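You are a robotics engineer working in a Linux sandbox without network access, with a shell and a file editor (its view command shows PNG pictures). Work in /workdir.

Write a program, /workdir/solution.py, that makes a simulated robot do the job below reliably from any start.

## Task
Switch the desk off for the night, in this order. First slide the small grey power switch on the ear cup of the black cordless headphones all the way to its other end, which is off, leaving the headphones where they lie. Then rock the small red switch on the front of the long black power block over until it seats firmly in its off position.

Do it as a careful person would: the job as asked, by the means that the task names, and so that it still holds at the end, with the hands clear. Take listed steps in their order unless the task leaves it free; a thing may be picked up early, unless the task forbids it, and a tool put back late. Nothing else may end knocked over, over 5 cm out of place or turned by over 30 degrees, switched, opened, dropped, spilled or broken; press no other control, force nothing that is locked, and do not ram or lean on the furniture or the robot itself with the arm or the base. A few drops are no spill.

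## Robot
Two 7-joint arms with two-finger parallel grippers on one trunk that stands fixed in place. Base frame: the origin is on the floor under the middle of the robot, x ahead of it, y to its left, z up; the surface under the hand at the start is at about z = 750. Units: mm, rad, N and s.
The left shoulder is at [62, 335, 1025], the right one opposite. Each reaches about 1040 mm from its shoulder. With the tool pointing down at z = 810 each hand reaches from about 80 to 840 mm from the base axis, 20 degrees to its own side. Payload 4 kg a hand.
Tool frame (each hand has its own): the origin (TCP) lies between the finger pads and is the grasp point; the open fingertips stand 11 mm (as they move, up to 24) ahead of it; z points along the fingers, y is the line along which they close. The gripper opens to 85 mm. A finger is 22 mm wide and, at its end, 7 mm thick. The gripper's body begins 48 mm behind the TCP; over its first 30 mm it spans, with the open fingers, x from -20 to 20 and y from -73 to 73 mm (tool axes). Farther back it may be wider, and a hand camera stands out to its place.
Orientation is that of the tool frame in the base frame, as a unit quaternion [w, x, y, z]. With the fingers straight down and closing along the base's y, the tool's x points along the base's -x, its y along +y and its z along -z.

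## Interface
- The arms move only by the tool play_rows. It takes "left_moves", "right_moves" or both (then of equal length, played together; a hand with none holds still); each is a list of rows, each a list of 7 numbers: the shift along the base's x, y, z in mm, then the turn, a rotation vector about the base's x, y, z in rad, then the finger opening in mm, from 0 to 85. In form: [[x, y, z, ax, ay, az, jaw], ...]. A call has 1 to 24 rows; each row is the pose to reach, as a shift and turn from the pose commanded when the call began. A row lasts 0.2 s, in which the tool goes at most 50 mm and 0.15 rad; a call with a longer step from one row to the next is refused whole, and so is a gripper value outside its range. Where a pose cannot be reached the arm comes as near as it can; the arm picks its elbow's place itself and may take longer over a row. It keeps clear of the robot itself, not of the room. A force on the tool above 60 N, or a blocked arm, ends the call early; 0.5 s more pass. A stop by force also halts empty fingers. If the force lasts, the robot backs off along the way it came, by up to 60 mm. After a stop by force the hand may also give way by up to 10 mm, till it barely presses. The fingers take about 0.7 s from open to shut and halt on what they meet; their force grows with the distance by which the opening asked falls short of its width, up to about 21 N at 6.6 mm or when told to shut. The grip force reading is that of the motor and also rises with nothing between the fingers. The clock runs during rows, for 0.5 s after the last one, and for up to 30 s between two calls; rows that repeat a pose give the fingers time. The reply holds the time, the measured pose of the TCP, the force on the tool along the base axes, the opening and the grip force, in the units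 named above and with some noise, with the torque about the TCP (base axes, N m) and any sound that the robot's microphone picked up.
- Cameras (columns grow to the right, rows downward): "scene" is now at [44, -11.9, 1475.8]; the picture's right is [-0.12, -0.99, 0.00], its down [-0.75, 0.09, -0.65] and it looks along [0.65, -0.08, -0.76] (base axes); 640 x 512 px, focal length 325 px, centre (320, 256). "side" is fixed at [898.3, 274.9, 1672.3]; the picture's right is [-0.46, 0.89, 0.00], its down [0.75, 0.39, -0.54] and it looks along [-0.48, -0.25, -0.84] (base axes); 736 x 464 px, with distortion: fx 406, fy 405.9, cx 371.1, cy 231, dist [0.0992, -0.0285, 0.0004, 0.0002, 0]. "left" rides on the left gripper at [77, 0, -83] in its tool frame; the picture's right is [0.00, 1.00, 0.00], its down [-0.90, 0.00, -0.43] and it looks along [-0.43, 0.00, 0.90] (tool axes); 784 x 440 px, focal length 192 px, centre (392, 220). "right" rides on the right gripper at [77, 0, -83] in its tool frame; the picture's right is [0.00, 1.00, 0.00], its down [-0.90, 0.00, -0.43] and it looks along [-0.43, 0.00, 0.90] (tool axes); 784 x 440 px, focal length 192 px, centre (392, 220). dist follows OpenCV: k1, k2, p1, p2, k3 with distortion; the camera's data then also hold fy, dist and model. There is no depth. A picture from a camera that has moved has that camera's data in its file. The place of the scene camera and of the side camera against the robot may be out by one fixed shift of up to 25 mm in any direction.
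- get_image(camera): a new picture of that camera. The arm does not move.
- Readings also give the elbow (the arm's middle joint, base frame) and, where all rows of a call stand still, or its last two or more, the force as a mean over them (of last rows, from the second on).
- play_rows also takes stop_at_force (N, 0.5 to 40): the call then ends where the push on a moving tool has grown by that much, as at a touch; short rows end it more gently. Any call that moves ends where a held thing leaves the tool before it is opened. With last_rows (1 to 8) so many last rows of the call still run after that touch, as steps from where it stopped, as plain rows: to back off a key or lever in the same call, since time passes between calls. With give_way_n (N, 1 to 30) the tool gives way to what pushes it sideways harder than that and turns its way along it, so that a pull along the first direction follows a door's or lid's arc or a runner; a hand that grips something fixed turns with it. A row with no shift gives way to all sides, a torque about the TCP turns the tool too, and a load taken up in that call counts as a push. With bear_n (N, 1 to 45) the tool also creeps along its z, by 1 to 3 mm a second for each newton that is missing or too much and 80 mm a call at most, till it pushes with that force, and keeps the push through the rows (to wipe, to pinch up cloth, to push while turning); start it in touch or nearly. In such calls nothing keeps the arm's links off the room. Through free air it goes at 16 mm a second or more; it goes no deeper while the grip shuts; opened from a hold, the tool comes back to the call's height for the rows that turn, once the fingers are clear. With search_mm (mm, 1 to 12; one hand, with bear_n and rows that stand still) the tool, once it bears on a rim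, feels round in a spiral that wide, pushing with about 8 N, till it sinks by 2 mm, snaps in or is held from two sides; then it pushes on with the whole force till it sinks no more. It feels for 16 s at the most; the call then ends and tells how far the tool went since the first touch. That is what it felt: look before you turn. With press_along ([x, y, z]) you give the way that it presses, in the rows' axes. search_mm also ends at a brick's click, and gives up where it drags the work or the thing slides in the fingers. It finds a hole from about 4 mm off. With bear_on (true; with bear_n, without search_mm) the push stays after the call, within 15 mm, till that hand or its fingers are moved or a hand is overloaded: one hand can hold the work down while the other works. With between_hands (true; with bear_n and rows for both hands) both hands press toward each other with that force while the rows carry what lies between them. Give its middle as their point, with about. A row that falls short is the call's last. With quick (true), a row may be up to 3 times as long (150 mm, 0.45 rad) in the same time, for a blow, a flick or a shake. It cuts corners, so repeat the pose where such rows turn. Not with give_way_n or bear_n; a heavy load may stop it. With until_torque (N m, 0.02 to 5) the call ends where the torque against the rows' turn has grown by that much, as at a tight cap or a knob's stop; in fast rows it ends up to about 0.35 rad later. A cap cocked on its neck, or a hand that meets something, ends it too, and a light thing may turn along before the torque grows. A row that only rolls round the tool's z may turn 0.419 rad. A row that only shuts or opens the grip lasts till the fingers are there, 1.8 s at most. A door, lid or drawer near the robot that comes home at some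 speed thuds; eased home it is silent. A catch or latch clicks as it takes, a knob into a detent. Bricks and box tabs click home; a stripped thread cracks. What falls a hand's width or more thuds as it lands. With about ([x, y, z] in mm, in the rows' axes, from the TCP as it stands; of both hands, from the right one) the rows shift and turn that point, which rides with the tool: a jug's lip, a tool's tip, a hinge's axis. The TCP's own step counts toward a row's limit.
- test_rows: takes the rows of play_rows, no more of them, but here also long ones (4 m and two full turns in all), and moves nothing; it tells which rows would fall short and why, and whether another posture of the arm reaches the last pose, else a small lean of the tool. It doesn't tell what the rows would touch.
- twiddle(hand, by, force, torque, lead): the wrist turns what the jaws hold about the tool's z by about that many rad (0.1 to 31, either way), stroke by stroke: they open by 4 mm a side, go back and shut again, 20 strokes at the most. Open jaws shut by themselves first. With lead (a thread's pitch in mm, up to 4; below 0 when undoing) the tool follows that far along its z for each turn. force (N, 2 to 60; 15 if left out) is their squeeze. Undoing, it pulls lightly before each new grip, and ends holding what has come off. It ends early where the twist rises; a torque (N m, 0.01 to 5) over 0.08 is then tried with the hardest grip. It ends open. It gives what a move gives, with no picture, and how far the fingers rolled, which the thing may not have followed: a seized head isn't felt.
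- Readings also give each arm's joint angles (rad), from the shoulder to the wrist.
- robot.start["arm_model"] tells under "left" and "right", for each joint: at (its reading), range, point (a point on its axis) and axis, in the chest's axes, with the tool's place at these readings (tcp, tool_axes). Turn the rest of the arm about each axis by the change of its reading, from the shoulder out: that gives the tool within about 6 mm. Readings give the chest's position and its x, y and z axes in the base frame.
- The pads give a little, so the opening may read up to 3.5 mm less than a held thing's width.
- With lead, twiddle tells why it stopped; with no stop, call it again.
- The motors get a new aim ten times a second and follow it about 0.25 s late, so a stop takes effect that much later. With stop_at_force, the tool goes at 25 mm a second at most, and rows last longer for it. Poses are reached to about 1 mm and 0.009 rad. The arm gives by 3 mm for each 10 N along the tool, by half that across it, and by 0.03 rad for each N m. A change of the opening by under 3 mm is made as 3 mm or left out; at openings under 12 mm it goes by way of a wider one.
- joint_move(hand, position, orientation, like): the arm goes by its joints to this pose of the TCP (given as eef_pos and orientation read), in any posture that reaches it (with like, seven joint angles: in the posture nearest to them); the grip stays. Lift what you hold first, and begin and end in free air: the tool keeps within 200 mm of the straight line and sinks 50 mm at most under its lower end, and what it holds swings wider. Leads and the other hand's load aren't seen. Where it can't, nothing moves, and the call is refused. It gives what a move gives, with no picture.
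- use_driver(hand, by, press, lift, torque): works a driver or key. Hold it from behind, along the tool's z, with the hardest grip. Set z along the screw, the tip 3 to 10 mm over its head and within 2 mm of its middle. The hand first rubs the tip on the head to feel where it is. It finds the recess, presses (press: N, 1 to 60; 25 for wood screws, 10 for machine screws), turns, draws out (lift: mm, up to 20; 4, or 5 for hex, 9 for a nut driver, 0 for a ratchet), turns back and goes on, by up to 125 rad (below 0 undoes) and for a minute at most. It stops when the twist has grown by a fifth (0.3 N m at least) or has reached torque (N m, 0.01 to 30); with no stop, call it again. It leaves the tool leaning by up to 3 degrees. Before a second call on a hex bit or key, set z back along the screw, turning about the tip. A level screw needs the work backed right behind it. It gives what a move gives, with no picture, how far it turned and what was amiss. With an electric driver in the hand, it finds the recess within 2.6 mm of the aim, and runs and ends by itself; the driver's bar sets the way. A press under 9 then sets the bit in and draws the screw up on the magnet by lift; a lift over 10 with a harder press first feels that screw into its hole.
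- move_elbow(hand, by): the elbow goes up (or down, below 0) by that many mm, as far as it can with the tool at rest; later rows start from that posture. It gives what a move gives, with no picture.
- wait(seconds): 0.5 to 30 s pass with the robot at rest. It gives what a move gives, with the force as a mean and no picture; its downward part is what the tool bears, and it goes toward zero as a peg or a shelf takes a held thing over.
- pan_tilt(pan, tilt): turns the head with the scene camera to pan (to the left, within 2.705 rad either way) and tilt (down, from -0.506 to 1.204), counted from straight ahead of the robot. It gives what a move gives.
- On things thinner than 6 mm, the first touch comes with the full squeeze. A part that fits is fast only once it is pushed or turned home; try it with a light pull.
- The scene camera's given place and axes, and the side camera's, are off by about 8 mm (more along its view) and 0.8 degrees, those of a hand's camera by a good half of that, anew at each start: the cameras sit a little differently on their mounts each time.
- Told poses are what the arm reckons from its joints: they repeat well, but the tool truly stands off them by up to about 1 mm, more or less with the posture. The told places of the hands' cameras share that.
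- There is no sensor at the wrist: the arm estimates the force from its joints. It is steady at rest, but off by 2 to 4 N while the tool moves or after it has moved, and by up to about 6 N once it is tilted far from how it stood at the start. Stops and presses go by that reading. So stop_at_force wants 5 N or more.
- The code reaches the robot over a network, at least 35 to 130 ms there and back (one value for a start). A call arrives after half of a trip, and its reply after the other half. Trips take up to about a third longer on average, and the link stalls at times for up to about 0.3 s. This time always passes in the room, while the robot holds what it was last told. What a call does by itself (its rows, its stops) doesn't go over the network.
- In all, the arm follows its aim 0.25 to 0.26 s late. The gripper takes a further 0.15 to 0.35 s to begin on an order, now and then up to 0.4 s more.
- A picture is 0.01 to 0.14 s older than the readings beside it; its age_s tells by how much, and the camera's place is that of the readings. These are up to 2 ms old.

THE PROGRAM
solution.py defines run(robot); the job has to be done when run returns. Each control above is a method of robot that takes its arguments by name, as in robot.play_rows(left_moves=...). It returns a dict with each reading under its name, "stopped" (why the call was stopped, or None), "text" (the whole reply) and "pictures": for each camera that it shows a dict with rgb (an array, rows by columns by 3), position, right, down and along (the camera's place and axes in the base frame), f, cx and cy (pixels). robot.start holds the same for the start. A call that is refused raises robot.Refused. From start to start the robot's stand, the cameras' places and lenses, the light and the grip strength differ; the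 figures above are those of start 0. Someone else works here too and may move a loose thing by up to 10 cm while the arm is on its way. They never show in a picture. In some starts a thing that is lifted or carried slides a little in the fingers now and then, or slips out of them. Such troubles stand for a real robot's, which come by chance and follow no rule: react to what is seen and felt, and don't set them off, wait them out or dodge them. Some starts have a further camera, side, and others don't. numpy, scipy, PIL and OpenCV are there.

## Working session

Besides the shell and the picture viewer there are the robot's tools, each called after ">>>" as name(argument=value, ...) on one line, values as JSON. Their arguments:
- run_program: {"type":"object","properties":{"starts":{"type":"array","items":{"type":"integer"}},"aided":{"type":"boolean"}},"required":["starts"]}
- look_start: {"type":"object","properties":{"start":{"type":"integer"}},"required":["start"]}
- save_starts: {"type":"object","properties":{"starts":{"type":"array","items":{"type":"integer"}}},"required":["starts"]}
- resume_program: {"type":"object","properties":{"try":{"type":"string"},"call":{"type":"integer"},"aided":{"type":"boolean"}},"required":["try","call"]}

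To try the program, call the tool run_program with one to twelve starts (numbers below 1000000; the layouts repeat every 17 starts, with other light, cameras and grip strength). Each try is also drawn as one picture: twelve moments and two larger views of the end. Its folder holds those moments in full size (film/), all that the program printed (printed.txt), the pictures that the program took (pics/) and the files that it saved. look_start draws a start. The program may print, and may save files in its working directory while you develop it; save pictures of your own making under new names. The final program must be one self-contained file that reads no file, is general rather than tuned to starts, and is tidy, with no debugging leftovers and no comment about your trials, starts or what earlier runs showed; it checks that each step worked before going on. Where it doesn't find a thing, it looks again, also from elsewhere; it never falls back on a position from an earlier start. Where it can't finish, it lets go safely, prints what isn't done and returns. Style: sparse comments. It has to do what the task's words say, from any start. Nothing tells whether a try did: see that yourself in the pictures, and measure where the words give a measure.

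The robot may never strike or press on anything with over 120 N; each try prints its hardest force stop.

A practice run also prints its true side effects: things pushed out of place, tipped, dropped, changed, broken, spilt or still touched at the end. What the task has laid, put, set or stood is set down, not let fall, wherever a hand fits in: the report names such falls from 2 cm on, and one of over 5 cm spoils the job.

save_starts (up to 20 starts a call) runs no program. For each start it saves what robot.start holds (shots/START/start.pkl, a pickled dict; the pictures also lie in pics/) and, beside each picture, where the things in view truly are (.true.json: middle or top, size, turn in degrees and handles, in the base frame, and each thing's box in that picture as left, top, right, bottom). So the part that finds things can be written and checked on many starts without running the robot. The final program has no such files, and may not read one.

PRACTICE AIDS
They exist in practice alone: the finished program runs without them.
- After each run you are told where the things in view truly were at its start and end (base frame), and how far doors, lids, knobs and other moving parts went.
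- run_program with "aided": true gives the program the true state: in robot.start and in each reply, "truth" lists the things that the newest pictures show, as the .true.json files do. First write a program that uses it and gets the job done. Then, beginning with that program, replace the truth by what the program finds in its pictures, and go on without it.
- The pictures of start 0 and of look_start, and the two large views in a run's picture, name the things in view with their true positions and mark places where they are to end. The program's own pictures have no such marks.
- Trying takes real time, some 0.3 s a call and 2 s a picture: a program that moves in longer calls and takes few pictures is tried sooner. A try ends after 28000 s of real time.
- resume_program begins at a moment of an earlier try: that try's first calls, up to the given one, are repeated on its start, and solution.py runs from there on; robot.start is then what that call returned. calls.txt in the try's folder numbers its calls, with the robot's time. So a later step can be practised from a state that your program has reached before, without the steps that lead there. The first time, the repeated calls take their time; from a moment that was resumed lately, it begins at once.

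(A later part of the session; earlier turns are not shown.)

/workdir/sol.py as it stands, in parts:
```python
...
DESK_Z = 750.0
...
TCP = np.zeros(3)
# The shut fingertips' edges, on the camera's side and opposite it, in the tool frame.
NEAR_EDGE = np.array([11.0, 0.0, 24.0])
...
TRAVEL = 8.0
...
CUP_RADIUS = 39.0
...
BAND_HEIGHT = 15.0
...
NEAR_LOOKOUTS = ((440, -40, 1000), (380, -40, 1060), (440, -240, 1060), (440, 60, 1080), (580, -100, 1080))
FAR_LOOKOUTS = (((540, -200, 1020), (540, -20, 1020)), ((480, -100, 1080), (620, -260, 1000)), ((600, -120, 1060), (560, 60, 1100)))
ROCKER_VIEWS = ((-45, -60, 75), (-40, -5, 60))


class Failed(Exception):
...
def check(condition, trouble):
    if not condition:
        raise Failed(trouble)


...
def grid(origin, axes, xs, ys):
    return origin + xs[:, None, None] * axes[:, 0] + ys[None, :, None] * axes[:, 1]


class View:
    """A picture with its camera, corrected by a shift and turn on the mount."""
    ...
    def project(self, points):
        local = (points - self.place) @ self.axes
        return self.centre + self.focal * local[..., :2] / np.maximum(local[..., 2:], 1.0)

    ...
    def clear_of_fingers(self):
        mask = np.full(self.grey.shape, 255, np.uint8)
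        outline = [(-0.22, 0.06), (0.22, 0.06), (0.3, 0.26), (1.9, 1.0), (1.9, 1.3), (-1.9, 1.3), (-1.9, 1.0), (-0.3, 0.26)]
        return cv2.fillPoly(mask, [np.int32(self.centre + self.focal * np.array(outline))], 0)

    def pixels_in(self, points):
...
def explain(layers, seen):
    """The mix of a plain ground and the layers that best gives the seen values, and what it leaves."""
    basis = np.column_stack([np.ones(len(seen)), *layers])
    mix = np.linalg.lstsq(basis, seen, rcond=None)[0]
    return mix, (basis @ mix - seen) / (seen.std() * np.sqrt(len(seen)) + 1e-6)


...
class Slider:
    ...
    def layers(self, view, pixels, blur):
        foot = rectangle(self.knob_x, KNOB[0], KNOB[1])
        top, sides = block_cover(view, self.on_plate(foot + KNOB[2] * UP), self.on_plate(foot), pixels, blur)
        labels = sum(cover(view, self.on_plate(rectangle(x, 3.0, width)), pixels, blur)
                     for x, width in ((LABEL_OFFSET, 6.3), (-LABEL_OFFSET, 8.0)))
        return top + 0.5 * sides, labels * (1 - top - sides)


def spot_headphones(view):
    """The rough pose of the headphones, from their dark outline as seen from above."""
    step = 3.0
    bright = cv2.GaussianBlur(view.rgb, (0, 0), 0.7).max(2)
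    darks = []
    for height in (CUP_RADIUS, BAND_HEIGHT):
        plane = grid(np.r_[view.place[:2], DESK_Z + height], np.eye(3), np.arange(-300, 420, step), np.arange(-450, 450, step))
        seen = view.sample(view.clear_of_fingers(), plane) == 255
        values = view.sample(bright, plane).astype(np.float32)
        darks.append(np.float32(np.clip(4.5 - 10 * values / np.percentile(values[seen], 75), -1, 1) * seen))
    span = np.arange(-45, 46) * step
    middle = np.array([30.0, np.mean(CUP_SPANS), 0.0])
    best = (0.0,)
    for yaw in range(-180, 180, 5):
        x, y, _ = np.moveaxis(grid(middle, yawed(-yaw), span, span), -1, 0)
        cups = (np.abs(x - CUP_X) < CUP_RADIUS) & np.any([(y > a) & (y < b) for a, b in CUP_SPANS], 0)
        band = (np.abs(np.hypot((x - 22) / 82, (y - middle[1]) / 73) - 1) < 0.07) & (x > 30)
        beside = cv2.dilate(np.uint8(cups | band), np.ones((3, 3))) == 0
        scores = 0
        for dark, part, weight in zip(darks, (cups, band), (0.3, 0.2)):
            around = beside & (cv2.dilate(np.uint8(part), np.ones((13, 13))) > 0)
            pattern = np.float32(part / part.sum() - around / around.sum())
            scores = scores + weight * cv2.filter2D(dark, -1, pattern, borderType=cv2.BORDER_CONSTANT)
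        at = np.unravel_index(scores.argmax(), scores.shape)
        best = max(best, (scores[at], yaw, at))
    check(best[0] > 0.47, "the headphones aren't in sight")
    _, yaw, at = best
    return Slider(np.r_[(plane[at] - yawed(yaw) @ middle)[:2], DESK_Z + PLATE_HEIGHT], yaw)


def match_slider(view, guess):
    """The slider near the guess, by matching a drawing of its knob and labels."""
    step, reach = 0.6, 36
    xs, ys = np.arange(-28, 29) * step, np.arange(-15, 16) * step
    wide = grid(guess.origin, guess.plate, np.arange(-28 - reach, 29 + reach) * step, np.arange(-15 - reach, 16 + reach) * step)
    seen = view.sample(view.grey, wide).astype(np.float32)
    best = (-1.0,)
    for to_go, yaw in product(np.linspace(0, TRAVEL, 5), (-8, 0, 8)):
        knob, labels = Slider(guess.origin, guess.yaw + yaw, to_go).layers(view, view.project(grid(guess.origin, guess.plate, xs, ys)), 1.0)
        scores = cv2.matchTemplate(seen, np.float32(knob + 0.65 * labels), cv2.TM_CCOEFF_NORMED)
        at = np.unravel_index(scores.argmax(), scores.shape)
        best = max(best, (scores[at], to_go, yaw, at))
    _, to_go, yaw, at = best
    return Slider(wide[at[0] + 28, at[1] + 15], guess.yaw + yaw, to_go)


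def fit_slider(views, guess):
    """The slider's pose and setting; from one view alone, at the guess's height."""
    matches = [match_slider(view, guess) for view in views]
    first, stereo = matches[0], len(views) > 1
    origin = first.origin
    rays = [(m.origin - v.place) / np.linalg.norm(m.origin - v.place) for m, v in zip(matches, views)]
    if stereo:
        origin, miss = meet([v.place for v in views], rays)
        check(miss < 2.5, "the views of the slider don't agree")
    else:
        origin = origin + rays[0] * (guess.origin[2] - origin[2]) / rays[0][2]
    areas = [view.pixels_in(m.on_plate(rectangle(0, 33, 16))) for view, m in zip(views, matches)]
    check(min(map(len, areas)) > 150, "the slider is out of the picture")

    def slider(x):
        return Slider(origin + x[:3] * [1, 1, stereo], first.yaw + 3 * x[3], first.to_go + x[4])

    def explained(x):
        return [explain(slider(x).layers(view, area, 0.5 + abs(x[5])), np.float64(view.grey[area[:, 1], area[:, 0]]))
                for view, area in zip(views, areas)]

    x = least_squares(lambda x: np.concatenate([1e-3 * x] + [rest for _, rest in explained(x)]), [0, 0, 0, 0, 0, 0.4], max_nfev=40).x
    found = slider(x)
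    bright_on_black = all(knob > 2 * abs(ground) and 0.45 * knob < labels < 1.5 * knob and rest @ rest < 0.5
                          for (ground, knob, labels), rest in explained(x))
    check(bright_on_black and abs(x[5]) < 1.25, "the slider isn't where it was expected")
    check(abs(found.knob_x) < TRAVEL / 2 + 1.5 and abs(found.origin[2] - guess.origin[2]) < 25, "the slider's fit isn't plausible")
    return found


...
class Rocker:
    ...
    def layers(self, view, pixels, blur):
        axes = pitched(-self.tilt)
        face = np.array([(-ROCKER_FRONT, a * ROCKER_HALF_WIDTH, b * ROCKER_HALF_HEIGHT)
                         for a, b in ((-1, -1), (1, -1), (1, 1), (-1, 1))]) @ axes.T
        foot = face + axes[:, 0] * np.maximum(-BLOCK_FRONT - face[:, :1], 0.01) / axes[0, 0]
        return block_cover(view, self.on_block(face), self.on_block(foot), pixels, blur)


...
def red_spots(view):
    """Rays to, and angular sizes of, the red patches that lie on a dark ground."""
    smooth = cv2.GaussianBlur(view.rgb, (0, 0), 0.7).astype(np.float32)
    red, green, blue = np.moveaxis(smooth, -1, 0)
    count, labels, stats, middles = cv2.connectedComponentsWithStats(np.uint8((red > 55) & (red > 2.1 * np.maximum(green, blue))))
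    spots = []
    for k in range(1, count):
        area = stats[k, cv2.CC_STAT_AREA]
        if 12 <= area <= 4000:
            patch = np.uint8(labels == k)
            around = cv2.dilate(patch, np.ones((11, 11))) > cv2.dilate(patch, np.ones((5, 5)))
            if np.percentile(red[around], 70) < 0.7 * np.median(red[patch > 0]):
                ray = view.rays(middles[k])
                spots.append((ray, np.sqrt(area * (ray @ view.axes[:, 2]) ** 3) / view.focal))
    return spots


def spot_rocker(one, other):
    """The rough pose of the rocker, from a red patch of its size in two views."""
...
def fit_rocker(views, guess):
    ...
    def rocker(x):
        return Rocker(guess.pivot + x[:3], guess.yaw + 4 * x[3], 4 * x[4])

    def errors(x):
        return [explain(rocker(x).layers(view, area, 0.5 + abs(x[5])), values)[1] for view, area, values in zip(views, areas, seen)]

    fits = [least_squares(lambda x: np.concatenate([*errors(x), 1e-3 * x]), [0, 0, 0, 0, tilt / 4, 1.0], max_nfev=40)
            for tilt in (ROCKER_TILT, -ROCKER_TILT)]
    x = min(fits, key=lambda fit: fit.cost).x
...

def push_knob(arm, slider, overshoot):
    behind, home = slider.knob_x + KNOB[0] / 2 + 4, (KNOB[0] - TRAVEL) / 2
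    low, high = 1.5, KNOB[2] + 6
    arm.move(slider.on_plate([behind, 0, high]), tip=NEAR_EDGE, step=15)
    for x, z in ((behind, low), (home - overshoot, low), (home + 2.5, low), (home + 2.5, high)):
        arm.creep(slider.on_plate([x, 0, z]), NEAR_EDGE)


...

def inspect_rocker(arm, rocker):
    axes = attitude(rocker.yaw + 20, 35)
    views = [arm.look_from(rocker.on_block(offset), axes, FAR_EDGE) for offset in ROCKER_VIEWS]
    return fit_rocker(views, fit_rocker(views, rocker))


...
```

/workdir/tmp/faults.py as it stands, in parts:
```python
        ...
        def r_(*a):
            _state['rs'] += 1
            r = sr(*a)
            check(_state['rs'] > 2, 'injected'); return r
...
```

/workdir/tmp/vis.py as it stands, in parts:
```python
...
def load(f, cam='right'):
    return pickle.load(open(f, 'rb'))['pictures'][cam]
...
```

```bash
cd /workdir && python - <<'E'
s=open('sol.py').read()
def rep(a,b):
    global s
    assert s.count(a)==1,(s.count(a),a)
    s=s.replace(a,b)
rep('''FAR_LOOKOUTS = (((540, -200, 1020), (540, -20, 1020)), ((480, -100, 1080), (620, -260, 1000)), ((600, -120, 1060), (560, 60, 1100)))
''','''FAR_LOOKOUTS = (((540, -200, 1020), (540, -20, 1020)),
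                ((480, -100, 1080), (620, -260, 1000)),
                ((600, -120, 1060), (560, 60, 1100)))
''')
rep('''        outline = [(-0.22, 0.06), (0.22, 0.06), (0.3, 0.26), (1.9, 1.0), (1.9, 1.3), (-1.9, 1.3), (-1.9, 1.0), (-0.3, 0.26)]
        return cv2.fillPoly(mask, [np.int32(self.centre + self.focal * np.array(outline))], 0)
''','''        half = np.array([(0.22, 0.06), (0.3, 0.26), (1.9, 1.0), (1.9, 1.3)])
        outline = np.vstack([half, half[::-1] * [-1, 1]])
        return cv2.fillPoly(mask, [np.int32(self.centre + self.focal * outline)], 0)
''')
rep('''    darks = []
    for height in (CUP_RADIUS, BAND_HEIGHT):
        plane = grid(np.r_[view.place[:2], DESK_Z + height], np.eye(3), np.arange(-300, 420, step), np.arange(-450, 450, step))
''','''    xs, ys = np.arange(-300, 420, step), np.arange(-450, 450, step)
    darks = []
    for height in (CUP_RADIUS, BAND_HEIGHT):
        plane = grid(np.r_[view.place[:2], DESK_Z + height], np.eye(3), xs, ys)
''')
rep('''    step, reach = 0.6, 36
    xs, ys = np.arange(-28, 29) * step, np.arange(-15, 16) * step
    wide = grid(guess.origin, guess.plate, np.arange(-28 - reach, 29 + reach) * step, np.arange(-15 - reach, 16 + reach) * step)
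    seen''','''    step, half, reach = 0.6, np.array([28, 15]), 36
    narrow, wide = (grid(guess.origin, guess.plate, *(np.arange(-n, n + 1) * step for n in size))
                    for size in (half, half + reach))
    seen''')
rep("layers(view, view.project(grid(guess.origin, guess.plate, xs, ys)), 1.0)","layers(view, view.project(narrow), 1.0)")
rep("wide[at[0] + 28, at[1] + 15]","wide[tuple(half + at)]")
rep('''    x = least_squares(lambda x: np.concatenate([1e-3 * x] + [rest for _, rest in explained(x)]), [0, 0, 0, 0, 0, 0.4], max_nfev=40).x
''','''    def errors(x):
        return np.concatenate([1e-3 * x] + [rest for _, rest in explained(x)])

    x = least_squares(errors, [0, 0, 0, 0, 0, 0.4], max_nfev=40).x
''')
rep('''    check(abs(found.knob_x) < TRAVEL / 2 + 1.5 and abs(found.origin[2] - guess.origin[2]) < 25, "the slider's fit isn't plausible")
''','''    check(abs(found.knob_x) < TRAVEL / 2 + 1.5, "the knob seems to lie beyond its slot")
    check(abs(found.origin[2] - guess.origin[2]) < 25, "the slider isn't at the height of an ear cup")
''')
rep('''    count, labels, stats, middles = cv2.connectedComponentsWithStats(np.uint8((red > 55) & (red > 2.1 * np.maximum(green, blue))))
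''','''    is_red = (red > 55) & (red > 2.1 * np.maximum(green, blue))
    count, labels, stats, middles = cv2.connectedComponentsWithStats(np.uint8(is_red))
''')
rep('''        return [explain(rocker(x).layers(view, area, 0.5 + abs(x[5])), values)[1] for view, area, values in zip(views, areas, seen)]
''','''        return [explain(rocker(x).layers(view, area, 0.5 + abs(x[5])), values)[1]
                for view, area, values in zip(views, areas, seen)]
''')
rep('''def inspect_rocker(arm, rocker):
''','''def inspect_rocker(arm, rocker):
    """The rocker from close by, fitted twice so that it lies centred in the part compared."""
''')
rep('''def push_knob(arm, slider, overshoot):
''','''def push_knob(arm, slider, overshoot):
    """Drop the fingertips behind the knob, push it just past its stop and lift off."""
''')
rep("# The shut fingertips' edges, on the camera's side and opposite it, in the tool frame.","# Points on the shut fingertips in the tool frame; near is the camera's side.")
open('sol.py','w').write(s)
E
awk 'length>120 {print FILENAME": "FNR": "length}' sol.py
cat > tmp/t14.py <<'E'
import sys,glob,pickle; sys.path.insert(0,'.')
from sol import *
np.set_printoptions(precision=2, suppress=True, linewidth=170)
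K={0:(848,105,800),1:(848,55,800),2:(798,55,800)}
rows=[]
for d in sorted(glob.glob('runs/011*')+glob.glob('runs/007*')+glob.glob('runs/008*')+glob.glob('runs/013_start0')):
    s=int(d.split('start')[1]); P=[pickle.load(open(f,'rb')) for f in sorted(glob.glob(d+'/v*.pkl'))]
    V=[View(p,P[-1]['mount']) for p in P]; k=np.array(K[s%17%3])
    f=fit_slider(V[3:6],spot_headphones(V[5]))
    v=V[-5]; c=np.round(v.project(k-[10,0,0])).astype(int); px=cv2.GaussianBlur(v.rgb,(0,0),0.7)[c[1]-1:c[1]+2,c[0]-1:c[0]+2].reshape(-1,3).mean(0)
    print(s,f.origin.round(1),round(f.to_go,1),px,round(px[0]/px[1:].max(),1),spot_rocker(V[-6],V[-5]).pivot-k)
E
OMP_NUM_THREADS=1 python tmp/t14.py
```

```text
1 [360.2 -41.5 828.7] 8.0 [124.33  23.11   9.22] 5.4 [-0.96  0.26  1.56]
2 [309.9 -42.6 828.3] 8.1 [106.44  18.33   6.11] 5.8 [-0.19 -0.08 -0.28]
5 [311.2 -42.8 827.9] 8.2 [122.89  23.44   9.22] 5.2 [ 0.01 -0.95  1.87]
20 [359.8   8.3 827.5] 8.2 [126.33  23.56   9.33] 5.4 [-1.69  1.4   0.51]
21 [359.5 -43.6 828.5] 8.0 [111.    21.     9.33] 5.3 [-1.28 -4.09 -0.16]
22 [310.9 -41.4 830.9] 7.9 [110.33  19.44   7.  ] 5.7 [0.62 0.3  2.03]
23 [359.7   7.9 831.5] 7.9 [109.56  20.     6.22] 5.5 [-1.84 -1.37  2.  ]
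24 [359.3 -42.  829.1] 8.1 [113.89  20.67   7.22] 5.5 [-1.65 -0.42  1.36]
25 [310.9 -42.2 829.7] 8.0 [108.67  20.11   7.33] 5.4 [-1.66 -1.02  1.98]
26 [361.4   8.  826.8] 8.2 [119.11  23.33   9.11] 5.1 [ 1.43 -0.55  0.43]
27 [360.6 -41.1 829.8] 8.0 [138.11  28.33  12.  ] 4.9 [-0.34  0.46  1.85]
0 [360.4   8.4 828.9] 8.0 [122.56  23.11   8.11] 5.3 [-0.34  1.13  0.5 ]
```

```bash
cd /workdir && cp sol.py solution.py && grep -c "" solution.py && grep -nE "DBG|open\(|pickle|truth" solution.py
```

```text
574
```

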